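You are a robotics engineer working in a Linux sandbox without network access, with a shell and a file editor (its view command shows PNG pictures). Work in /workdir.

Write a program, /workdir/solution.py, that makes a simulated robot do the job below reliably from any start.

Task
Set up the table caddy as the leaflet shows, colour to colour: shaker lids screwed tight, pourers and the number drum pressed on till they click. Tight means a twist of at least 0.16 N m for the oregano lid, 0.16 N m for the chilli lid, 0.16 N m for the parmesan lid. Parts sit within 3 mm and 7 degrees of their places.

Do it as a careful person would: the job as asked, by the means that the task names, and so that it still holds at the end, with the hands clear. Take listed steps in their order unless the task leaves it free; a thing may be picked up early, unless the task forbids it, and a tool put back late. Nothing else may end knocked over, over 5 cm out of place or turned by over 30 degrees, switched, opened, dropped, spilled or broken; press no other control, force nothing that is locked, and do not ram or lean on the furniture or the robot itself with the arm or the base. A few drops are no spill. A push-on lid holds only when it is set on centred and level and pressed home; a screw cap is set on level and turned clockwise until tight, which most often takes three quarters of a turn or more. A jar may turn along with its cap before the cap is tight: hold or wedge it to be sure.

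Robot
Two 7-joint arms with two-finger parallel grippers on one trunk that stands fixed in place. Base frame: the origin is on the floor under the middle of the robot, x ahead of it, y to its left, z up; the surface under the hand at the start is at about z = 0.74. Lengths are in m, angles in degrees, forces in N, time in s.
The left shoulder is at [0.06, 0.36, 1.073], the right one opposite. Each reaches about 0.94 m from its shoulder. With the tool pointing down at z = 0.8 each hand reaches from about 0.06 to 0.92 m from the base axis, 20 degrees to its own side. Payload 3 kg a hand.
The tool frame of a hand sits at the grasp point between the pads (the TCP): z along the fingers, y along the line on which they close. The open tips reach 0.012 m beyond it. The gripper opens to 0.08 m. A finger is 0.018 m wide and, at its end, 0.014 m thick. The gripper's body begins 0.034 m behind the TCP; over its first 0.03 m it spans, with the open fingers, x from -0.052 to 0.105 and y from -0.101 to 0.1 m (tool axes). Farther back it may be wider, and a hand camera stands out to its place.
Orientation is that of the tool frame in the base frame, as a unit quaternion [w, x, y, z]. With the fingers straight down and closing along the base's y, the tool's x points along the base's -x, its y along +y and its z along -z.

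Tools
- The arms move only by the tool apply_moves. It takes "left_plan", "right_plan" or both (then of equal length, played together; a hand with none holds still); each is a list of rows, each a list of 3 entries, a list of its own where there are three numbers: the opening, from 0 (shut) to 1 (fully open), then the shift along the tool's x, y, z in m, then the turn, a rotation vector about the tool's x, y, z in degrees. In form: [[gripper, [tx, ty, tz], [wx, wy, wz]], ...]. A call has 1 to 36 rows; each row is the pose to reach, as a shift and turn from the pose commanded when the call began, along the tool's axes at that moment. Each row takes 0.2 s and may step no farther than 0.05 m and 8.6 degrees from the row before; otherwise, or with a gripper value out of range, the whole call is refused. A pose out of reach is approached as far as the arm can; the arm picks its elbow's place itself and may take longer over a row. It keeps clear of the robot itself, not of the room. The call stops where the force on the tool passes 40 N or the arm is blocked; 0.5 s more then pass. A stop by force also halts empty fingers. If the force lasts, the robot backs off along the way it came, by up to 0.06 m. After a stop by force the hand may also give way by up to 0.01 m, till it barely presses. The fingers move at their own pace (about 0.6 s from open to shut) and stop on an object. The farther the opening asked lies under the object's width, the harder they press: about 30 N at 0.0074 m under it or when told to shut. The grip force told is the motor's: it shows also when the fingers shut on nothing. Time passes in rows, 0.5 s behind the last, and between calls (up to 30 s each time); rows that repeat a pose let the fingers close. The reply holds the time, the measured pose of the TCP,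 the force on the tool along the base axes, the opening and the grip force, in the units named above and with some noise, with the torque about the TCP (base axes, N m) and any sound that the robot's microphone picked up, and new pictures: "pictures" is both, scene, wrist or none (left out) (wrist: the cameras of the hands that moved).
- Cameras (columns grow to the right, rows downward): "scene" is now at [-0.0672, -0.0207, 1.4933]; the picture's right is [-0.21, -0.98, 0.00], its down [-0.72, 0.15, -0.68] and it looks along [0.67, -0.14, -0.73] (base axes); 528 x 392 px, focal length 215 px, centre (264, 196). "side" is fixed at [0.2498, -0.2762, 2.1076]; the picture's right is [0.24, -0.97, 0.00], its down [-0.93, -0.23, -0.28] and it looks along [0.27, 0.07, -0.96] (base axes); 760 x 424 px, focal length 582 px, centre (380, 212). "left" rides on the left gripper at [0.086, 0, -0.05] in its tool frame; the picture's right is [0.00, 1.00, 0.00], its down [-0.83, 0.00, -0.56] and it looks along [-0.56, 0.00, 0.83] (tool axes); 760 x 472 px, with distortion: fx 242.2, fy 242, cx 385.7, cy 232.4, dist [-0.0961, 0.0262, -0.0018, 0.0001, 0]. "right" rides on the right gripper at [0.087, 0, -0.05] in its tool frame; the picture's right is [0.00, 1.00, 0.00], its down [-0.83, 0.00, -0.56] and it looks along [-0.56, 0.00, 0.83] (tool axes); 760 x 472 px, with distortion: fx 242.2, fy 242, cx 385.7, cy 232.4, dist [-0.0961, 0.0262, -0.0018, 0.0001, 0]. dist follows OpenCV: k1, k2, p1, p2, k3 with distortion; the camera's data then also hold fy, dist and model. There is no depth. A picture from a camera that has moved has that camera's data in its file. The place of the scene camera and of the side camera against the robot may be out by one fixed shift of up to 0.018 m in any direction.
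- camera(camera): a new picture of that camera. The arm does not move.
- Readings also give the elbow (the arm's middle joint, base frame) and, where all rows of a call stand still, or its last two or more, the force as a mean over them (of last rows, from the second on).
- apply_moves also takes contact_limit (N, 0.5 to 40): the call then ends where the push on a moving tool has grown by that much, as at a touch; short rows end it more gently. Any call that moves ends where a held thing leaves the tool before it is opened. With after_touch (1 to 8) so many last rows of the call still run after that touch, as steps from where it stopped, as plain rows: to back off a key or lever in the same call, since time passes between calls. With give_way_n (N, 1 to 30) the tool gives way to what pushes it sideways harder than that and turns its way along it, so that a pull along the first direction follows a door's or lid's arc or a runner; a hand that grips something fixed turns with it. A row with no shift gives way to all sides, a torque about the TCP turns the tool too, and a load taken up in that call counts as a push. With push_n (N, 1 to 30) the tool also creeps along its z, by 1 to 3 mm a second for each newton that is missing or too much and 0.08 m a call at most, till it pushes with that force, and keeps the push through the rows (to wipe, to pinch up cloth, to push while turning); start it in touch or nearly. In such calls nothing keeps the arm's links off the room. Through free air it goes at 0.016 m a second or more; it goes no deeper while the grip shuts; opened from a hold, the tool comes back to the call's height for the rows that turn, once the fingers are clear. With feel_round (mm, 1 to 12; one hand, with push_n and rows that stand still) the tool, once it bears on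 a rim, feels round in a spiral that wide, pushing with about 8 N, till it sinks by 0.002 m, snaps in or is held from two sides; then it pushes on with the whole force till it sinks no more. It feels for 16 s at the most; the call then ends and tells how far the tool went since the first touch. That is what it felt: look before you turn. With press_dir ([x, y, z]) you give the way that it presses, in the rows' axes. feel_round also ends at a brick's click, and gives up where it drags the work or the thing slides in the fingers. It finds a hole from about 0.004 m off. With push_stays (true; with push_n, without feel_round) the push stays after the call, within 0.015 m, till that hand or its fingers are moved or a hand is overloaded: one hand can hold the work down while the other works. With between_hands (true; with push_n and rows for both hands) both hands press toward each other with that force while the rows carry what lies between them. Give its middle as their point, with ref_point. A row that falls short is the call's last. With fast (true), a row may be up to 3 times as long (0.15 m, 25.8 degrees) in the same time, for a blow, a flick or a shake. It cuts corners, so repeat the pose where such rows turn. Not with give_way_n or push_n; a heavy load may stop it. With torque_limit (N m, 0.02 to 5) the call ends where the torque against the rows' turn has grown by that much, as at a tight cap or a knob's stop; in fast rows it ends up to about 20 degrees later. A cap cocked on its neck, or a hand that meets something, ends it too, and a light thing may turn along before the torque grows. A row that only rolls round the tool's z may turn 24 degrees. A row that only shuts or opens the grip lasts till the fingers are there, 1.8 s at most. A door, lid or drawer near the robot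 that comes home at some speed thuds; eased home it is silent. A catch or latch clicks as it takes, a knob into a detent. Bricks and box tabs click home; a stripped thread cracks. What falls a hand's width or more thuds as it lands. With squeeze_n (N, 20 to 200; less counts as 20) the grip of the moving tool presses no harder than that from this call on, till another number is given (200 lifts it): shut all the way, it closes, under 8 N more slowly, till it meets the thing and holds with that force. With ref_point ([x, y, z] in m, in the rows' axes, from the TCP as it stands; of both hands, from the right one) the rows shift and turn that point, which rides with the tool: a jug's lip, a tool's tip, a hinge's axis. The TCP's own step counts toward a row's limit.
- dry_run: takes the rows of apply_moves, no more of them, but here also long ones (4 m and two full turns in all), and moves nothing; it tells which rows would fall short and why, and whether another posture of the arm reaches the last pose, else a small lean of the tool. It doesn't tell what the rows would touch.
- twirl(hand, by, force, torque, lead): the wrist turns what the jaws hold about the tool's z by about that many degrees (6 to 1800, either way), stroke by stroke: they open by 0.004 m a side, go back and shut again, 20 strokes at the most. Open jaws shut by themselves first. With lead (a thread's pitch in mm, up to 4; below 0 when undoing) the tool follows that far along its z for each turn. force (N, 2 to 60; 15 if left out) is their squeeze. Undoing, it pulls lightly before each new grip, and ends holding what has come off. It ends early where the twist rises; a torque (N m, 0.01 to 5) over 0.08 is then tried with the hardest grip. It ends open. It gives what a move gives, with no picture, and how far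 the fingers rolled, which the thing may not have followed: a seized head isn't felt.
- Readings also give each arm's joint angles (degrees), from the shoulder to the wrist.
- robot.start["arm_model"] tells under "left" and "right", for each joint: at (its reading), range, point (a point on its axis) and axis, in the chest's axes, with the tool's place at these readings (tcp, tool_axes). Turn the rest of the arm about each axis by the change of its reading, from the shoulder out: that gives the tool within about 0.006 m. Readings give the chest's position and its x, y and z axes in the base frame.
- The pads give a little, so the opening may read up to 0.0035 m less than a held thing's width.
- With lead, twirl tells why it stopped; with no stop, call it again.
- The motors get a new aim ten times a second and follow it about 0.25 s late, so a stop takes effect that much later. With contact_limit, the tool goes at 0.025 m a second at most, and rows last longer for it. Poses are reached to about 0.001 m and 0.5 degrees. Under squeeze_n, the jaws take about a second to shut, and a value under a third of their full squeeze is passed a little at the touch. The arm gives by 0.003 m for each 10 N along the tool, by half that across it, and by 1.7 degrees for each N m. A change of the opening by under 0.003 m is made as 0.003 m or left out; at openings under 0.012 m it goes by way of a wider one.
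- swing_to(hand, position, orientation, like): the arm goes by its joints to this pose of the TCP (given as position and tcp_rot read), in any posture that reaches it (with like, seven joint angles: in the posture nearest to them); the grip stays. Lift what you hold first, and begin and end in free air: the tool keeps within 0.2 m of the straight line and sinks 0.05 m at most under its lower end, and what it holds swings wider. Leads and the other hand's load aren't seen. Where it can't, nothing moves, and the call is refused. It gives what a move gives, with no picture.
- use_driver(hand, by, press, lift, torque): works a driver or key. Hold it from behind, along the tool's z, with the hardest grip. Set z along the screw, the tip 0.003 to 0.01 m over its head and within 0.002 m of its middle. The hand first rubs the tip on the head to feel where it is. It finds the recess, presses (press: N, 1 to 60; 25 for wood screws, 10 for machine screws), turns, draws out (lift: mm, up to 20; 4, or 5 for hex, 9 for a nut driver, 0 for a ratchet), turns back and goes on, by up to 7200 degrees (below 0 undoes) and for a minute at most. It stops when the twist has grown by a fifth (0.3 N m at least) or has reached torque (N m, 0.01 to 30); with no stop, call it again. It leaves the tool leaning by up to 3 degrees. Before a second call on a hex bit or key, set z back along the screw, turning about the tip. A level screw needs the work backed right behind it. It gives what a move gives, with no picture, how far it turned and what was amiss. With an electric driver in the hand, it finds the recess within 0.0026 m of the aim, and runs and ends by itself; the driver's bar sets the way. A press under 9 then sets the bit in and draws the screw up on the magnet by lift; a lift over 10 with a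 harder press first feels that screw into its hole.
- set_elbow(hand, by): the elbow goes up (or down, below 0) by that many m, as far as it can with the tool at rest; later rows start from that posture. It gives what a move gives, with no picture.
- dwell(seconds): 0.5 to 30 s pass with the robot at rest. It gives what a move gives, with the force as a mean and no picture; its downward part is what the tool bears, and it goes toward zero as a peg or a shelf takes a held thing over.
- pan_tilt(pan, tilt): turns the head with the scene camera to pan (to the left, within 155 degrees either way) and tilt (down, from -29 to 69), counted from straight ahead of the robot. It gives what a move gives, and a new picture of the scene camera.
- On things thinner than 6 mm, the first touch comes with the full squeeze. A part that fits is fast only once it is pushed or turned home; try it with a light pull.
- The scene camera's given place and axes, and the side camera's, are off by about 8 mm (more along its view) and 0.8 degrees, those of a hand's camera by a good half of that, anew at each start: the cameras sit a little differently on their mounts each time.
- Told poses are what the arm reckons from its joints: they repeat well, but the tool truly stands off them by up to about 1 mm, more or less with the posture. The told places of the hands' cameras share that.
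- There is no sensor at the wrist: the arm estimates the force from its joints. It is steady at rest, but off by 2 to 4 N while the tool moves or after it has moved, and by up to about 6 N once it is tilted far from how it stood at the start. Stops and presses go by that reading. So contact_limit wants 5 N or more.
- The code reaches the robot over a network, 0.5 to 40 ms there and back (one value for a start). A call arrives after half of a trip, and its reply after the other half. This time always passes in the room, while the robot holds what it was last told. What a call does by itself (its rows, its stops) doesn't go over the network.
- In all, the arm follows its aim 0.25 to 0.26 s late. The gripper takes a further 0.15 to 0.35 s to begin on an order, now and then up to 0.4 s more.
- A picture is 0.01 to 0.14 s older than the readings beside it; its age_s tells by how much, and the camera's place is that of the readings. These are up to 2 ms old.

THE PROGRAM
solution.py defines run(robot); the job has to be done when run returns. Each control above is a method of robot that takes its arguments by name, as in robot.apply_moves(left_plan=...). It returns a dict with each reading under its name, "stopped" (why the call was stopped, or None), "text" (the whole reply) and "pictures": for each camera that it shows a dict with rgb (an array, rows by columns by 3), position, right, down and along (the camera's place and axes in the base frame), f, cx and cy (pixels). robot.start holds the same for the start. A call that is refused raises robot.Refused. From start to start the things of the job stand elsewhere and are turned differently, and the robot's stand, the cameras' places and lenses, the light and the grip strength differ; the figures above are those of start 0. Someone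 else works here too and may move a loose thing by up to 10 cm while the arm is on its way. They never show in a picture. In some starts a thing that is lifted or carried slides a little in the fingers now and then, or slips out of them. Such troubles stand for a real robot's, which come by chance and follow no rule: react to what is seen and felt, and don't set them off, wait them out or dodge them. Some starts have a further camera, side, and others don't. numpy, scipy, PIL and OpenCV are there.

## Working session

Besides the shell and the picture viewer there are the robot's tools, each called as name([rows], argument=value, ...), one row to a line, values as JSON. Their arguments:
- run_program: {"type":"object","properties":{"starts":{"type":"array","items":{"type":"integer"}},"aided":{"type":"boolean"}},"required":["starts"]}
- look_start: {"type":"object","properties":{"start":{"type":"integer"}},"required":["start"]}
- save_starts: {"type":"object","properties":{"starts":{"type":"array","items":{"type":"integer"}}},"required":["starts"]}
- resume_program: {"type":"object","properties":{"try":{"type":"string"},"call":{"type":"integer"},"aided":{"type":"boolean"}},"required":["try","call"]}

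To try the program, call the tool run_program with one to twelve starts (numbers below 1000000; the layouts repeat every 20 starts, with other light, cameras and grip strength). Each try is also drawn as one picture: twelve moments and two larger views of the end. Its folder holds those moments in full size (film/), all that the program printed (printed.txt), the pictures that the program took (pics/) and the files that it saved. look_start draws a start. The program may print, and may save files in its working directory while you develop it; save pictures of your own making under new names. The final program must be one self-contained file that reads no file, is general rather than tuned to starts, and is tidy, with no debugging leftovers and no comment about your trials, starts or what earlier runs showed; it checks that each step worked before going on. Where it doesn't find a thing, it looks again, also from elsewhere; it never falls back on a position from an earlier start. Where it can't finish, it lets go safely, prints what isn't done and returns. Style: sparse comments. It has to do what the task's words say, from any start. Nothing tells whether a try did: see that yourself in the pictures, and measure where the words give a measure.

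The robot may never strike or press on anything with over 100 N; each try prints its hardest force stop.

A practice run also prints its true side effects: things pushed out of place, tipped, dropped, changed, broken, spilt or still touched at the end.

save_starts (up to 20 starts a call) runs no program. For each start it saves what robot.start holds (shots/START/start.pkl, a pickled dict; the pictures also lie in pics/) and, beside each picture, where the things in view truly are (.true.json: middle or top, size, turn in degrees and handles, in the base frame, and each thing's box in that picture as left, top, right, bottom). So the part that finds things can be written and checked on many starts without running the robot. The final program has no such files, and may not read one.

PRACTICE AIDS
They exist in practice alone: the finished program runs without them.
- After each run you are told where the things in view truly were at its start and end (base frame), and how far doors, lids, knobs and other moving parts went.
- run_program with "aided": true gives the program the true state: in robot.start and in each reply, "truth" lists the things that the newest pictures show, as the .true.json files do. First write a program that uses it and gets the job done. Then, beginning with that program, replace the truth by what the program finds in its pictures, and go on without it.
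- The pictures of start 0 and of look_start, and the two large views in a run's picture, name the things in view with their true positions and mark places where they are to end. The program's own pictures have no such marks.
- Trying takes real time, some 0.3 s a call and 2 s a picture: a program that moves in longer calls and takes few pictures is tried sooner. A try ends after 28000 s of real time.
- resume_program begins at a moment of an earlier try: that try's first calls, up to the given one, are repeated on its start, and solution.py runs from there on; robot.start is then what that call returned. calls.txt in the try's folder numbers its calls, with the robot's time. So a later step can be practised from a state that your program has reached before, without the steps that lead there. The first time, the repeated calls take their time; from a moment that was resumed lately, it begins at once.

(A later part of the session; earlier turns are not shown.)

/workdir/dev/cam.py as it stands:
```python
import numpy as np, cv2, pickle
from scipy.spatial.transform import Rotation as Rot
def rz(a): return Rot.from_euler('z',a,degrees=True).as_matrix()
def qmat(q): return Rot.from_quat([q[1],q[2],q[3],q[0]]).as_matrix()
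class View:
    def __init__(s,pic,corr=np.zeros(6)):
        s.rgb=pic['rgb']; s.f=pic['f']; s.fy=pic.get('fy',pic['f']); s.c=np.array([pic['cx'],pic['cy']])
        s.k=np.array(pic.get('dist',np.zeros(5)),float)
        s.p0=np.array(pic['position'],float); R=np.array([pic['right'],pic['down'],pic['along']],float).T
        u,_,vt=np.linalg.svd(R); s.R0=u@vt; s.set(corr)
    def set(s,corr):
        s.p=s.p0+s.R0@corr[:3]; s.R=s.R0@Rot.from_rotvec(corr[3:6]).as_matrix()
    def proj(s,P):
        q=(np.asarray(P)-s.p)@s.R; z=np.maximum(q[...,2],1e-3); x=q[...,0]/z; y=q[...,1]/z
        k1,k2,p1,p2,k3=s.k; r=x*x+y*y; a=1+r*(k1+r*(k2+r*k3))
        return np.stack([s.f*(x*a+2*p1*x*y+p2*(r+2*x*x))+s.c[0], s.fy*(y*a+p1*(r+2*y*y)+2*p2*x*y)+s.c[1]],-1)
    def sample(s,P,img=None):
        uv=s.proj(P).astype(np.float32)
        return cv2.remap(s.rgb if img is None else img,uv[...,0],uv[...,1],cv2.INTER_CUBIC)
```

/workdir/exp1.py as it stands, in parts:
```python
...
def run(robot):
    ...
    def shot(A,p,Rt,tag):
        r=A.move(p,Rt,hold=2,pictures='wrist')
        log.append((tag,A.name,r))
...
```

View /workdir/v/a.png

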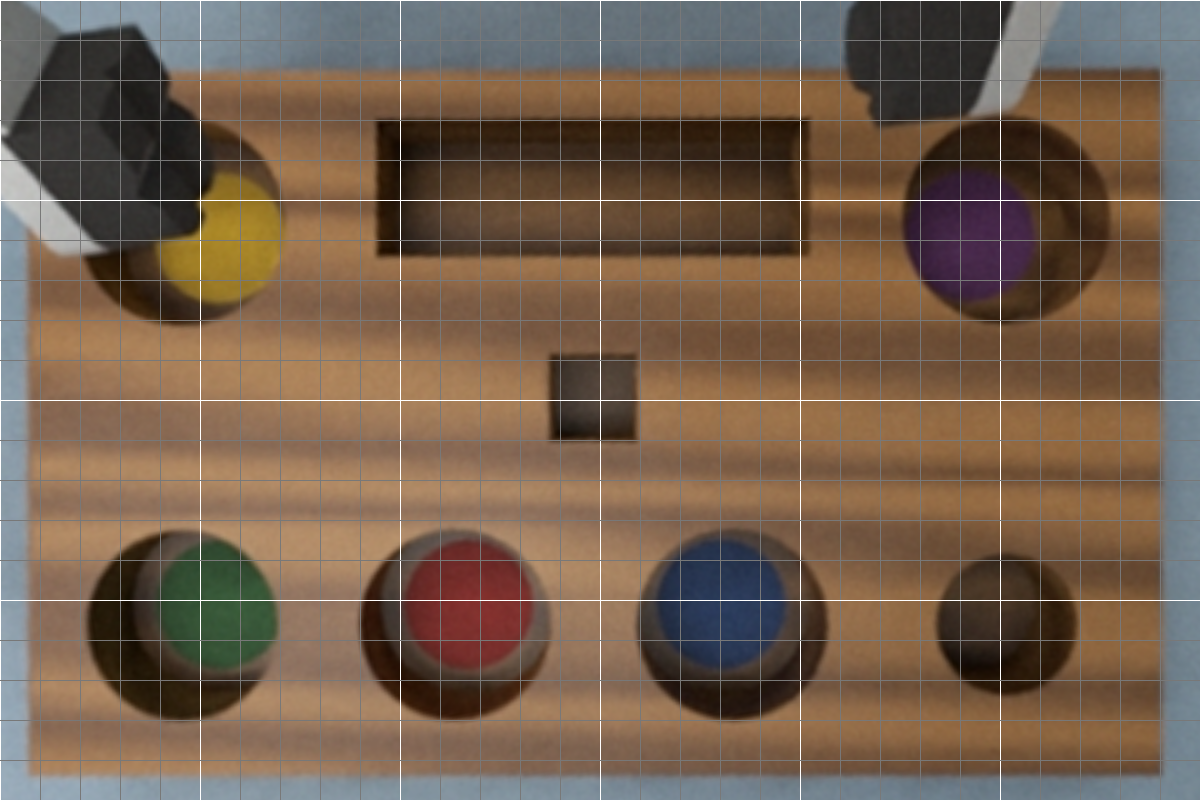

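```bash
cd /workdir; cat >> dev/cam.py <<'E'
from scipy.ndimage import map_coordinates, gaussian_filter1d
def edges(v,chan,P,N,reach,sign=1,minstep=6):
    """P 3D points, N 3D directions to the side where chan is higher. Returns ok, uv, n"""
    a=v.proj(P[:,0]); t=v.proj(P[:,0]+P[:,1]*1e-4)-a; t/=np.linalg.norm(t,axis=1,keepdims=True)+1e-12
    n=np.stack([-t[:,1],t[:,0]],1); n*=np.sign(((v.proj(P[:,0]+N*1e-4)-a)*n).sum(1))[:,None]
    s=np.arange(-reach-2,reach+2.01,0.5)
    pr=0
    for o in (-1,0,1):
        q=a[:,None]+s[None,:,None]*n[:,None]+o*t[:,None]
        pr=pr+map_coordinates(chan,[q[...,1],q[...,0]],order=1,mode='nearest')/3
    g=gaussian_filter1d(pr,1.5,axis=1,order=1)*2
    k=g[:,4:-4].argmax(1)+4; i=np.arange(len(a))
    y0,y1,y2=g[i,k-1],g[i,k],g[i,k+1]
    d=s[k]+0.25*(y0-y2)/np.minimum(y0-2*y1+y2,-1e-6)
    h,w=chan.shape
    ok=(y1>minstep)&(k>4)&(k<len(s)-5)&(a[:,0]>8)&(a[:,0]<w-8)&(a[:,1]>8)&(a[:,1]<h-25)
    return ok,a+d[:,None]*n,n
E
cat > /tmp/t.py <<'E'
import sys; sys.path.insert(0,'dev')
from cam import *
from scipy.optimize import least_squares
log=pickle.load(open('runs/004_start0/log.pkl','rb'))
V=[View(r['pictures'][h]) for tag,h,r in log[4:10]]
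wells=np.array([[-.098,.046,.0246],[.098,.046,.0246],[-.098,-.048,.0226],[-.033,-.048,.0226],[.033,-.048,.0226],[.098,-.048,.0166]])
rects=np.array([[0,0.006,.0103,.0103],[0,.055,.0515,.016],[0,0,.135,.084]])
def model(g):
    W=g[:18].reshape(6,3); Q=np.vstack([g[18:26].reshape(2,4),rects[2]])
    P=[];T=[];N=[];K=[]
    for x,y,r in W:
        a=np.linspace(0,2*np.pi,40,endpoint=False); c,s=np.cos(a),np.sin(a)
        P.append(np.stack([x+r*c,y+r*s,0*a],1));T.append(np.stack([-s,c,0*a],1));N.append(np.stack([c,s,0*a],1));K+=[0]*40
    for j,(x,y,a,b) in enumerate(Q):
        for n in ([1,0],[-1,0],[0,1],[0,-1]):
            n=np.array(n+[0.]); t=np.array([-n[1],n[0],0]); L=abs(t@[a,b,0])-0.002; u=np.linspace(-L,L,max(6,int(L/0.003)))
            P.append(np.array([x,y,0])+n*[a,b,0]+u[:,None]*t);T.append(np.tile(t,(len(u),1)));N.append(np.tile(n,(len(u),1)));K+=[j//2]*len(u)
    return np.vstack(P),np.vstack(T),np.vstack(N),np.array(K)
def world(x,g):
    P,T,N,K=model(g); R=rz(x[2]); return P@R.T+[x[0],x[1],x[3]],T@R.T,N@R.T,K
x=np.r_[0.584,-0.182,-99,0.766,np.zeros(6),0,0,wells.ravel(),rects[:2].ravel()]
for it,reach in enumerate([14,8,4,2,2,2]):
    obs=[]
    for v in V:
        v.set(x[4:10]); P,T,N,K=world(x,x[12:])
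        im=v.rgb.astype(np.float32)
        ok0,u0,n0=edges(v,im[...,0],np.stack([P,T],1),N,reach,minstep=5)
        ok1,u1,n1=edges(v,im[...,2]-im[...,0],np.stack([P,T],1),N,reach,minstep=8)
        vis=((P-v.p)*N).sum(1)>0
        ok=np.where(K==0,ok0,ok1&vis); u=np.where(K[:,None]==0,u0,u1)
        obs.append((ok,u,n0))
    free=np.r_[0,1,2,4:10] if it<3 else (np.r_[0,1,2,4:10,12:len(x)] if it<5 else np.r_[0:len(x)])
    def res(y):
        z=x.copy(); z[free]=y; P,T,N,K=world(z,z[12:]); out=[]
        for v,(ok,u,n) in zip(V,obs):
            v.set(z[4:10]); v.f=242.2*(1+z[10]); v.fy=242*(1+z[10]); v.k[0]=-0.0961+z[11]; out.append(((v.proj(P[ok])-u[ok])*n[ok]).sum(1))
        return np.concatenate(out)
    s=least_squares(res,x[free],loss='cauchy',f_scale=max(0.3,reach/6),x_scale='jac'); x[free]=s.x
    np.set_printoptions(precision=4,suppress=True,linewidth=150)
    print(it,len(s.fun),np.median(abs(s.fun)),x[:4],x[4:7]*1000,np.degrees(x[7:10]),x[10:12])
    if it>=4: print(x[12:30].reshape(6,3)*1000,x[30:].reshape(2,4)*1000)
    if it==4: np.save('/tmp/corr0r.npy',x[4:10])
E
python3 /tmp/t.py
```

```text
0 2405 0.5235439468384038 [  0.5852  -0.1828 -99.0977   0.766 ] [-3.573   6.5983  8.9427] [0.1204 0.1597 0.1845] [0. 0.]
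1 2558 0.2866651927596858 [  0.5852  -0.1828 -98.941    0.766 ] [-3.3108  6.2168  9.2228] [0.016  0.0993 0.0315] [0. 0.]
2 2546 0.23698129690539577 [  0.5851  -0.1828 -98.9964   0.766 ] [-3.2876  6.3074  9.1127] [0.0401 0.0841 0.0852] [0. 0.]Traceback (most recent call last):
  File "/tmp/t.py", line 38, in <module>
    s=least_squares(res,x[free],loss='cauchy',f_scale=max(0.3,reach/6),x_scale='jac'); x[free]=s.x
    return func(*args, **kwargs)
    result = trf(vector_fun.fun, vector_fun.jac, x0, f0, J0, lb, ub, ftol, xtol,
                 gtol, max_nfev, x_scale, loss_function, tr_solver,
                 tr_options.copy(), verbose, callback=callback_wrapped)
    return trf_no_bounds(
        fun, jac, x0, f0, J0, ftol, xtol, gtol, max_nfev, x_scale,
        loss_function, tr_solver, tr_options, verbose, callback=callback)
    f_new = fun(x_new)
    self._update_fun()
    ~~~~~~~~~~~~~~~~^^
    self.f = self.fun_wrapped(xp_copy(self.x))
             ~~~~~~~~~~~~~~~~^^^^^^^^^^^^^^^^^
    return np.atleast_1d(self.fun(x))
                         ~~~~~~~~^^^
    return self.f(x, *self.args, **self.kwargs)
           ~~~~~~^^^^^^^^^^^^^^^^^^^^^^^^^^^^^^
  File "/tmp/t.py", line 36, in res
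    v.set(z[4:10]); v.f=242.2*(1+z[10]); v.fy=242*(1+z[10]); v.k[0]=-0.0961+z[11]; out.append(((v.proj(P[ok])-u[ok])*n[ok]).sum(1))
                                                                                                       ~^^^^
IndexError: boolean index did not match indexed array along axis 0; size of axis is 4876 but size of corresponding boolean axis is 450
```

```bash
cd /workdir; sed -i 's/max(6,int(L\/0.003)))/max(6,int(abs(t@[rects[j,2],rects[j,3],0])\/0.003)))/' /tmp/t.py; python3 /tmp/t.py
```

```text
0 2436 0.5266893428121217 [  0.5853  -0.1828 -99.0909   0.766 ] [-3.5763  6.5796  8.9498] [0.1151 0.1608 0.1769] [0. 0.]
1 2591 0.2871286537205727 [  0.5852  -0.1828 -98.9472   0.766 ] [-3.3064  6.216   9.2202] [0.0163 0.0982 0.0369] [0. 0.]
2 2578 0.2367806834738291 [  0.585   -0.1828 -99.0039   0.766 ] [-3.2804  6.3101  9.1104] [0.0415 0.0823 0.092 ] [0. 0.]
3 2392 0.1255485826444181 [  0.5849  -0.1827 -98.975    0.766 ] [-3.4391  6.2568  8.8833] [0.0172 0.1285 0.0547] [0. 0.]
4 2566 0.12721414086140193 [  0.5849  -0.1827 -98.9497   0.766 ] [-3.4747  6.2291  8.8802] [0.0106 0.1394 0.0315] [0. 0.]
[[-98.1376  48.0446  24.6741]
 [ 98.1274  48.0965  24.6185]
 [-98.156  -48.1075  22.6764]
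 [-32.9766 -48.0609  22.6885]
 [ 33.1135 -48.0409  22.6512]
 [ 98.1873 -48.014   16.6939]] [[ 0.0184  6.1006 10.3196 10.2718]
 [ 0.0159 56.0718 51.4304 16.4366]]
5 2566 0.11396460297165442 [  0.5849  -0.1827 -98.9279   0.7655] [-3.4993  6.1142  9.3101] [0.021  0.1466 0.0099] [-0.0004  0.0011]
[[-98.1267  48.0612  24.6741]
 [ 98.1556  48.1079  24.6079]
 [-98.1551 -48.0922  22.6639]
 [-32.9712 -48.0496  22.696 ]
 [ 33.1437 -48.0319  22.6595]
 [ 98.1901 -47.9959  16.683 ]] [[ 0.0323  6.1245 10.3118 10.2897]
 [ 0.0434 56.1133 51.4403 16.4406]]
```

```bash
cd /workdir; cat > dev/kin.py <<'E'
import numpy as np
from scipy.spatial.transform import Rotation as Rot
DOWN=np.diag([-1.,1.,-1.])
def rz(a): return Rot.from_euler('z',a,degrees=True).as_matrix()
def ry(a): return Rot.from_euler('y',a,degrees=True).as_matrix()
class Kin:
    def __init__(s,start,name):
        m=start['arm_model'][name]
        s.q0=np.radians(m['at']); s.lim=np.radians(m['range'])
        s.pt=np.array(m['point'])+start['chest position']; s.ax=np.array(m['axis']); s.ax/=np.linalg.norm(s.ax,axis=1,keepdims=True)
        s.tcp=np.array(m['tcp'])+start['chest position']; s.R=Rot.from_matrix(np.array(m['tool_axes']).T).as_matrix()
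        s.K=np.array([np.cross(np.eye(3),a) for a in s.ax]); s.K2=s.K@s.K
    def fk(s,q):
        n=len(q); R=np.broadcast_to(np.eye(3),(n,3,3)); t=np.zeros((n,3)); pts=[]; axs=[]
        for j in range(7):
            pts.append(R@s.pt[j]+t); axs.append(R@s.ax[j]); d=(q[:,j]-s.q0[j])[:,None,None]
            R=R@(np.eye(3)+np.sin(d)*s.K[j]+(1-np.cos(d))*s.K2[j]); t=pts[-1]-R@s.pt[j]
        return R@s.tcp+t,R@s.R,np.stack(pts,1),np.stack(axs,1)
    def ik(s,p,R,q,iters=40,margin=3):
        q=np.array(q); lo,hi=s.lim[:,0]+np.radians(margin),s.lim[:,1]-np.radians(margin)
        for i in range(iters):
            a,A,pts,axs=s.fk(q)
            e=np.hstack([p-a,0.3*Rot.from_matrix(R@A.transpose(0,2,1)).as_rotvec()])
            J=np.concatenate([np.cross(axs,a[:,None]-pts),0.3*axs],2).transpose(0,2,1)
            for k in range(2):
                dq=(J.transpose(0,2,1)@np.linalg.solve(J@J.transpose(0,2,1)+2e-4*np.eye(6),e[...,None]))[...,0]
                J=J*~(((q<=lo+1e-6)&(dq<0))|((q>=hi-1e-6)&(dq>0)))[:,None]
            q=np.clip(q+dq*np.minimum(1,0.4/(abs(dq).max(1,keepdims=True)+1e-9)),lo,hi)
        return q,np.linalg.norm(e,axis=1)
E
cat > /tmp/feas.py <<'E'
import sys; sys.path.insert(0,'dev')
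from kin import *
import pickle,json,glob
def cyl(x,y,r,z0,z1):
    n=max(6,int(2*np.pi*r/0.004)); a=np.linspace(0,2*np.pi,n,endpoint=False)
    return np.array([[x+r*np.cos(t),y+r*np.sin(t),z] for t in a for z in np.linspace(z0,z1,max(2,int((z1-z0)/0.005)))])
F=0.746
base=[cyl(0,.006,.021,F+.13,F+.172),cyl(0,.006,.014,F+.02,F+.13)]
for x in(-.098,.098): base+=[cyl(x,.048,.024,F+.02,F+.095),cyl(x,.048,.018,F+.095,F+.11),cyl(x,.048,.015,F+.11,F+.142),cyl(x,.048,.003,F+.142,F+.175)]
base+=[cyl(x,.056,.015,F+.06,F+.085) for x in(-.04,-.02,0,.02,.04)]
def boxes(w):
    B=[[-.021,.021,-.102,.1,-.05,-.034],[-.024,.024,-.103,.1,-.125,-.05],[-.03,.03,-.04,.04,-.11,-.07],[-.052,-.028,-.017,.017,-.085,-.048],[.07,.107,-.015,.015,-.075,-.035],[.02,.08,-.006,.006,-.09,-.055],[-.045,.045,-.045,.085,-.26,-.105]]
    for s in(1,-1):
        B+=[[-.009,.009,*sorted([s*w/2,s*(w/2+.014)]),-.006,.012],[-.0105,.0105,*sorted([s*w/2,s*(w/2+.026)]),-.034,-.006]]
    B=np.array(B); return (B[:,::2]+B[:,1::2])/2,(B[:,1::2]-B[:,::2])/2
def clear(P,p,R,w):
    c,h=boxes(w); q=abs(((P-p)@R)[:,None]-c)-h
    return (np.linalg.norm(np.maximum(q,0),axis=2)+np.minimum(q.max(2),0)).min(0)
psis=np.arange(-90,91,5); thetas=[15,20,25,30,35,45,55]
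SX=[-.098,-.033,.033]; ok={}
for i,x in enumerate(SX):
    P=np.vstack(base+[cyl(xx,-.048,.0225,F+.03,F+.080) for xx in SX if xx!=x])
    for th in thetas:
      for flip in (0,1):
        c=np.array([clear(P,np.array([x,-.048,F+.080]),rz(90+ps)@ry(-th)@rz(180*flip)@DOWN,0.05) for ps in psis])
        ok[i,th,flip]=(c[:,:7].min(1)>0.004)&(c[:,7:].min(1)>-0.001)
        print(i,th,flip,''.join('#' if o else '.' for o in ok[i,th,flip]))
def longest(m):
    best=cur=0
    for o in m: cur=cur+1 if o else 0; best=max(best,cur)
    return max(0,best-1)*5
for s in range(20):
    st=pickle.load(open(f'shots/{s}/start.pkl','rb'))
    c=[t for f in glob.glob(f'shots/{s}/pics/*.true.json') for t in json.load(open(f))['things'] if t['name']=='table caddy'][0]
    line=f"{s} {c['centre'][:2]} {c['yaw']}: "
    for i,x in enumerate(SX):
        p=rz(c['yaw'])@[x,-.048,F+.08]+[*c['centre'][:2],0]; res=[]
        for h in('left','right'):
            K=Kin(st,h); keys=[(th,f) for th in thetas for f in(0,1)]
            Rs=np.array([rz(c['yaw']+90+ps)@ry(-th)@rz(180*f)@DOWN for th,f in keys for ps in psis])
            good=np.zeros(len(Rs),bool)
            for dq in(0,-2.5):
                q0=np.tile(K.q0,(len(Rs),1)); q0[:,6]+=dq
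                q,e=K.ik(p,Rs,q0); good|=(e<5e-4)&(q[:,3]>np.radians(35))
            good=good.reshape(len(keys),-1)
            res+=[(longest(g&ok[i,th,f]),h[0],th,f) for (th,f),g in zip(keys,good)]
        line+=str(max(res,key=lambda r:(r[0],-r[2])))
    print(line)
E
time python3 /tmp/feas.py
```

```text
0 15 0 ....#################................
0 15 1 ..........####.......................
0 20 0 ....#################................
0 20 1 .........#######.###.................
0 25 0 ...###################...............
0 25 1 ...###################...............
0 30 0 ...###################...............
0 30 1 ...###################...............
0 35 0 ..#####################..............
0 35 1 ..#####################..............
0 45 0 ..################.#.................
0 45 1 ..################.#.................
0 55 0 .################....................
0 55 1 .################....................
1 15 0 ..........####.....#####.............
1 15 1 ....................####.............
1 20 0 .........###############.............
1 20 1 ....................####.............
1 25 0 .........################............
1 25 1 ....................#####............
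1 30 0 ........##################...........
1 30 1 ....................######...........
1 35 0 ........###################..........
1 35 1 ....................#######..........
1 45 0 .......#####........#....####........
1 45 1 ....................#....####........
1 55 0 .....................................
1 55 1 .....................................
2 15 0 .............#####.....####..........
2 15 1 .............####....................
2 20 0 .............###############.........
2 20 1 .............####....................
2 25 0 ............################.........
2 25 1 ............#####....................
2 30 0 ...........#################.........
2 30 1 ...........######....................
2 35 0 ..........###################........
2 35 1 ..........#######....................
2 45 0 ........####.......###########.......
2 45 1 ........####.........................
2 55 0 ...................###########.......
2 55 1 ...................###########.......
0 [0.584, -0.182] -99.0: (100, 'l', 35, 0)(90, 'l', 35, 0)(90, 'l', 35, 0)
1 [0.691, -0.016] -94.0: (100, 'l', 35, 0)(90, 'l', 35, 0)(90, 'l', 35, 0)
2 [0.596, -0.037] 111.0: (100, 'r', 35, 0)(90, 'r', 35, 0)(90, 'l', 35, 0)
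3 [0.694, 0.0] -87.0: (100, 'l', 35, 0)(90, 'l', 35, 0)(90, 'l', 35, 0)
4 [0.589, -0.005] 93.0: (100, 'r', 35, 0)(90, 'r', 35, 0)(90, 'l', 35, 0)
5 [0.6, -0.1] -90.0: (100, 'l', 35, 0)(90, 'l', 35, 0)(90, 'l', 35, 0)
6 [0.577, -0.11] -96.0: (100, 'l', 35, 0)(90, 'l', 35, 0)(90, 'l', 35, 0)
7 [0.666, -0.04] -90.0: (100, 'l', 35, 0)(90, 'l', 35, 0)(90, 'l', 35, 0)
8 [0.55, -0.05] -90.0: (100, 'l', 35, 0)(90, 'l', 35, 0)(90, 'l', 35, 0)
9 [0.674, 0.044] -178.0: (80, 'l', 15, 0)(90, 'l', 35, 0)(90, 'l', 35, 0)
10 [0.661, 0.035] -107.0: (100, 'l', 35, 0)(90, 'l', 35, 0)(90, 'l', 35, 0)
11 [0.701, 0.047] 85.0: (80, 'r', 15, 0)(5, 'r', 15, 0)(20, 'l', 15, 0)
12 [0.55, 0.05] -90.0: (100, 'l', 35, 0)(90, 'l', 35, 0)(90, 'l', 35, 0)
13 [0.595, -0.018] -163.0: (100, 'l', 35, 0)(90, 'l', 35, 0)(90, 'l', 35, 0)
14 [0.558, -0.152] -91.0: (100, 'l', 35, 0)(90, 'l', 35, 0)(90, 'l', 35, 0)
15 [0.586, -0.061] -78.0: (100, 'l', 35, 0)(90, 'l', 35, 0)(90, 'l', 35, 0)
16 [0.717, -0.052] 87.0: (80, 'r', 15, 0)(15, 'r', 15, 0)(0, 'l', 15, 0)
17 [0.567, -0.004] -89.0: (100, 'l', 35, 0)(90, 'l', 35, 0)(90, 'l', 35, 0)
18 [0.593, -0.097] 85.0: (100, 'r', 35, 0)(90, 'r', 35, 0)(90, 'r', 35, 0)
19 [0.538, -0.02] 9.0: (100, 'l', 35, 0)(90, 'l', 35, 0)(90, 'l', 35, 0)
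real	0m22.581s
user	0m21.954s
sys	0m0.784s
```

```bash
cd /workdir; cat > /tmp/t2.py <<'E'
import sys; sys.path.insert(0,'dev')
from cam import *
log=pickle.load(open('runs/004_start0/log.pkl','rb'))
corr=np.load('/tmp/corr0r.npy')
def side(i,c,w=0.04,h=0.145,face=None,off=0):
    tag,hh,r=log[i]; v=View(r['pictures'][hh],corr)
    d=np.array(c)-v.p[:2]; d/=np.linalg.norm(d); t=np.array([d[1],-d[0]]) if face is None else np.array([np.cos(np.radians(face)),np.sin(np.radians(face))])
    X,Z=np.meshgrid(np.arange(-w,w,0.0002),np.arange(h,-0.015,-0.0002))
    P=np.dstack([c[0]+X*t[0]+off*t[1],c[1]+X*t[1]-off*t[0],0.74+Z]); im=v.sample(P)[...,::-1].copy(); o=im.copy()
    for x in range(0,im.shape[1],50): cv2.line(o,(x,0),(x,2000),(255,255,255),1)
    for z in range(0,15): y=int((h-z*0.01)/0.0002); cv2.line(o,(0,y),(2000,y),(255,255,255) if z%5 else (0,0,255),1)
    return cv2.addWeighted(im,0.7,o,0.3,0)
def top(i,c,yaw,z,w=0.04,h=0.08):
    tag,hh,r=log[i]; v=View(r['pictures'][hh],corr)
    X,Y=np.meshgrid(np.arange(-w,w,0.0002),np.arange(h,-h,-0.0002))
    P=np.dstack([X,Y,0*X])@rz(yaw).T+[c[0],c[1],z]; im=v.sample(P)[...,::-1].copy(); o=im.copy()
    for x in range(0,800,50): cv2.line(o,(x,0),(x,2000),(255,255,255),1);cv2.line(o,(0,x),(2000,x),(255,255,255) if x!=400 else (0,0,255),1)
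    return cv2.addWeighted(im,0.7,o,0.3,0)
a=[side(13,(0.794,-0.301)),side(21,(0.749,-0.122)),side(21,(0.765,0.007)),side(23,(0.456,-0.531),face=-94,off=0.015)]
b=[top(28,(0.389,-0.374),-28-90,0.755),top(24,(0.437,-0.089),86-90,0.76),side(31,(0.565,-0.465)),side(5,(0.685,0.039))]
cv2.imwrite('v/a.png',np.vstack([np.hstack([x[:800] for x in a]),np.hstack([x[:800] for x in b])]))
E
python3 /tmp/t2.py
```

```text
(no output)
```

View /workdir/v/a.png

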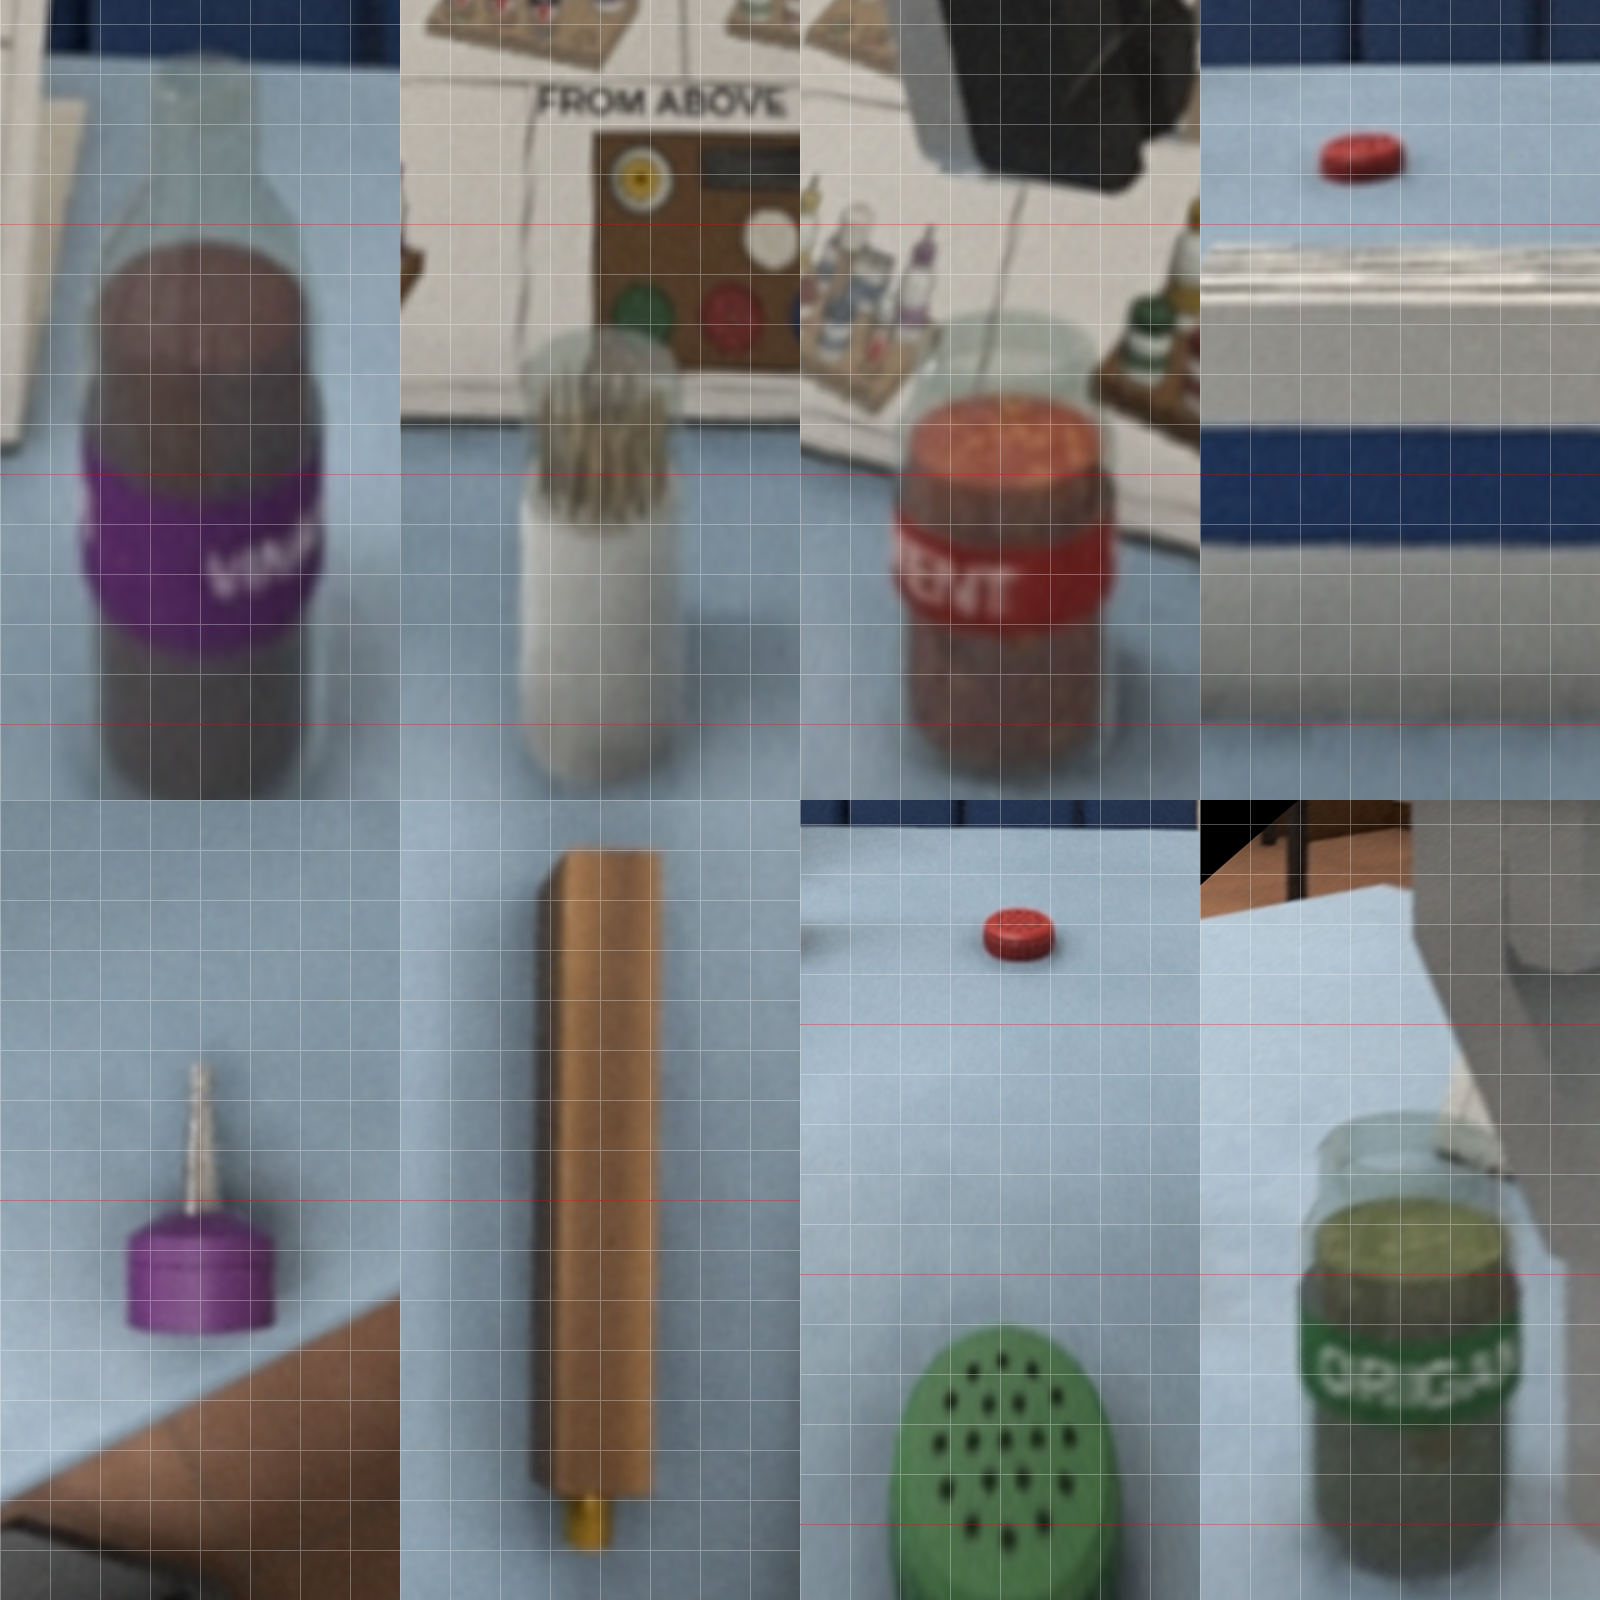

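```bash
cd /workdir; cat > dev/xcore.py <<'E'
import numpy as np, cv2, pickle, time
from scipy.spatial.transform import Rotation as Rot
np.set_printoptions(precision=4,suppress=True,linewidth=200)
LOG=[]
class Rec:
    def __init__(s,robot): s.robot=robot; s.start=robot.start; s.Refused=robot.Refused; s.last=robot.start
    def __getattr__(s,n):
        def f(**kw):
            t=time.time(); r=getattr(s.robot,n)(**kw); LOG.append((n,kw,r,time.time()-t))
            if 'left_position' in r: s.last=r
            return r
        return f
def save(): pickle.dump(LOG,open('log.pkl','wb'))
class Arm:
    def __init__(s,robot,name):
        s.robot=robot; s.name=name; s.kin=Kin(robot.start,name); s.g=1.0; s.sync()
        s.home=np.radians([20,-10,0,125,0,65,20] if name=='left' else [20,-10,0,125,0,65,20])
    def get(s,k): return np.array(s.robot.last[s.name+'_'+k])
    def sync(s): s.p=s.get('position'); s.R=qmat(s.get('tcp_rot'))
    def go(s,p=None,R=None,g=None,step=0.04,astep=8,hold=0,**kw):
        p=s.p if p is None else np.array(p,float); R=s.R if R is None else R; g=s.g if g is None else g
        while True:
            d=s.R.T@(p-s.p); w=Rot.from_matrix(s.R.T@R).as_rotvec(degrees=True)
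            n=int(max(1,np.ceil(np.linalg.norm(d)/step),np.ceil(np.linalg.norm(w)/astep)))
            m=min(n,36-hold)
            rows=[[g,list(d*i/n),list(w*i/n)] for i in range(1,m+1)]
            rows+=[rows[-1]]*hold
            r=s.robot.apply_moves(**{s.name+'_plan':rows},**kw); s.g=g
            if r['stopped'] or 'out of reach' in r['text']:
                s.sync(); break
            s.p=s.p+s.R@(d*m/n); s.R=s.R@Rot.from_rotvec(w*m/n,degrees=True).as_matrix()
            if 'push_n' in kw: s.sync()
            if m==n: break
        return r
    def fine(s,p,R=None,**kw):
        R=s.R if R is None else R
        r=s.go(p,R,hold=1,**kw); e=p-s.get('position'); E=R@qmat(s.get('tcp_rot')).T
        print('  fine err',e*1000,Rot.from_matrix(E).as_rotvec(degrees=True),end='')
        r=s.go(s.p+e,E@s.R,hold=1); print(' ->',(p-s.get('position'))*1000,Rot.from_matrix(R@qmat(s.get('tcp_rot')).T).as_rotvec(degrees=True))
    def swing(s,p,R):
        q0=np.tile(s.home,(3,1)); q0[:,6]+=[0,-2,2]
        q,e=s.kin.ik(np.array(p),np.tile(R,(3,1,1)),q0); k=np.argmin((e>5e-4)*100+abs(q[:,6]+0.8)); x=Rot.from_matrix(R).as_quat()
        r=s.robot.swing_to(hand=s.name,position=list(p),orientation=[x[3],*x[:3]],like=list(np.degrees(q[k])))
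        print('swing',np.degrees(q[k]).round(0),s.get('joint angles').round(0),(s.get('position')-p)*1000); s.p=np.array(p,float); s.R=R
    def show(s,tag='',names=()):
        r=s.robot.last; T={t['name']:t for t in r.get('truth',[])}
        extra=[l for l in r['text'].split('\n') if not l.startswith(('left_','right_','chest','head','time_s','left joints','right joints','pictures'))]
        print(f"[{len(LOG)}] {tag} t={r['time_s']} p={s.get('position')} dev={((s.get('position')-s.p)*1000).round(1)} F={r.get(s.name+'_mean force',s.get('contact_force'))} M={s.get('moment')} w={s.get('gripper_width')} g={s.get('grip_force')}",[(T[n]['centre'],T[n]['yaw'],T[n]['tilt']) for n in names if n in T],extra)
def tool(az,tilt,flip=0): return rz(az)@ry(-tilt)@rz(180*flip)@DOWN
def lookpose(tgt,az,tilt,dist):
    Rt=tool(az,tilt); return np.array(tgt)-Rt@np.array([-0.56,0,0.83])*dist-Rt@np.array([0.087,0,-0.05]),Rt
WELLS=np.array([[-.098,.048,.02465],[.098,.048,.02465],[-.098,-.048,.02267],[-.033,-.048,.02267],[.033,-.048,.02267],[.098,-.048,.01668]])
RECTS=np.array([[0,0.006,.0103,.0103],[0,.056,.05144,.01644],[0,0,.135,.084]])
def caddy_model():
    P=[];T=[];N=[];K=[]
    for x,y,r in WELLS:
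        a=np.linspace(0,2*np.pi,40,endpoint=False); c,s=np.cos(a),np.sin(a)
        P.append(np.stack([x+r*c,y+r*s,0*a],1));T.append(np.stack([-s,c,0*a],1));N.append(np.stack([c,s,0*a],1));K+=[0]*40
    for j,(x,y,a,b) in enumerate(RECTS):
        for n in ([1,0],[-1,0],[0,1],[0,-1]):
            n=np.array(n+[0.]); t=np.array([-n[1],n[0],0]); L=abs(t@[a,b,0])-0.002; u=np.linspace(-L,L,max(6,int(L/0.003)))
            P.append(np.array([x,y,0])+n*[a,b,0]+u[:,None]*t);T.append(np.tile(t,(len(u),1)));N.append(np.tile(n,(len(u),1)));K+=[j//2]*len(u)
    return np.vstack(P),np.vstack(T),np.vstack(N),np.array(K)
def fit_caddy(pics,x,free=np.r_[0,1,2,4:10],reaches=(14,8,4,2,2)):
    from scipy.optimize import least_squares
    V=[View(p) for p in pics]; P0,T0,N0,K=caddy_model(); x=np.array(x,float)
    def world(x): R=rz(x[2]); return P0@R.T+[x[0],x[1],x[3]],T0@R.T,N0@R.T
    for reach in reaches:
        obs=[]
        for v in V:
            v.set(x[4:10]); P,T,N=world(x); im=v.rgb.astype(np.float32)
            ok0,u0,n0=edges(v,im[...,0],np.stack([P,T],1),N,reach,minstep=5)
            ok1,u1,n1=edges(v,im[...,2]-im[...,0],np.stack([P,T],1),N,reach,minstep=8)
            obs.append((np.where(K==0,ok0,ok1&(((P-v.p)*N).sum(1)>0)),np.where(K[:,None]==0,u0,u1),n0))
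        def res(y):
            z=x.copy(); z[free]=y; P,T,N=world(z); out=[]
            for v,(ok,u,n) in zip(V,obs):
                v.set(z[4:10]); out.append(((v.proj(P[ok])-u[ok])*n[ok]).sum(1))
            return np.concatenate(out)
        s=least_squares(res,x[free],loss='cauchy',f_scale=max(0.3,reach/6),x_scale='jac'); x[free]=s.x
    print('caddy',len(s.fun),np.median(abs(s.fun)).round(3),x[:4],x[4:7]*1000,np.degrees(x[7:10]))
    return x
E
cat > dev/x2.py <<'E'
def run(robot):
    robot=Rec(robot)
    try: main(robot)
    finally: save()
def main(robot):
    T={t['name']:t for t in robot.start['truth']}
    L=Arm(robot,'left'); R=Arm(robot,'right')
    c=np.array(T['table caddy']['centre']); X={}
    for A,B,sg in((R,L,-1),(L,R,1)):
        B.swing([0.4,-sg*0.42,1.1],DOWN); pics=[]
        for i,(az,tilt,d) in enumerate([(-sg*30,-15,0.24),(-sg*100,-10,0.25),(sg*40,0,0.26),(-sg*30,15,0.3)]):
            p,Rt=lookpose(c,az,tilt,d)
            if i==0: A.swing(p+[0,0,0.08],Rt)
            pics.append(A.go(p,Rt,hold=2,pictures='wrist')['pictures'][A.name]); A.show('cal')
        X[A.name]=fit_caddy(pics,np.r_[c[:2],T['table caddy']['yaw'],0.766,np.zeros(6)])
    x=X['left']; well=rz(x[2])@[-.098,-.048,0]+[x[0],x[1],0]
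    s=np.array(T['oregano shaker']['centre']); nm=['oregano shaker','oregano lid']
    Rt=tool(0,0)
    L.go([s[0],s[1],0.95],Rt); L.go([s[0],s[1],0.86],hold=2,pictures='wrist'); L.fine(np.array([s[0],s[1],0.80]),step=0.02)
    L.go(g=0,hold=3); L.show('grip',nm)
    L.go([s[0],s[1],0.93],step=0.02,hold=2,pictures='wrist'); L.show('lift',nm)
    L.go([well[0],well[1],0.93]); L.fine(np.array([well[0],well[1],0.832]),step=0.02); L.go(pictures='wrist'); L.show('hover',nm)
    L.go(L.p-[0,0,0.010],step=0.002,hold=2); L.show('probe',nm)
    L.go(L.p-[0,0,0.022],step=0.002,hold=2,contact_limit=8); L.show('down',nm)
    L.go(push_n=10,feel_round=3,hold=2); L.show('feel',nm)
    L.go(g=0.75,hold=3); L.go(L.p+[0,0,0.05],pictures='wrist',hold=1); L.go(L.p+[0,0,0.1]); L.show('released',nm)
    L.swing([0.4,0.42,1.1],DOWN)
    x=X['right']; well=rz(x[2])@[-.098,-.048,0]+[x[0],x[1],0]
    s=np.array(T['oregano lid']['centre']); Rt=tool(30,30)
    R.swing([s[0],s[1],0.95],Rt); R.go([s[0],s[1],0.80],hold=2,pictures='wrist'); R.fine(np.array([s[0],s[1],0.757]),step=0.02)
    R.go(g=0,hold=3); R.show('grip',nm)
    R.go([s[0],s[1],0.95],step=0.02,hold=2,pictures='wrist'); R.show('lift',nm)
    R.go([well[0],well[1],0.95],tool(30,30)); R.fine(np.array([well[0],well[1],0.845]),step=0.02); R.go(pictures='both'); R.show('hover',nm)
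    for i in range(9):
        R.go(R.p-[0,0,0.002],step=0.001,hold=2); R.show('down',nm)
        if (R.get('position')-R.p)[2]>0.002: break
    print(X,R.p,R.R)
E
cat dev/cam.py dev/kin.py dev/xcore.py dev/x2.py > solution.py
```

```text
(no output)
```

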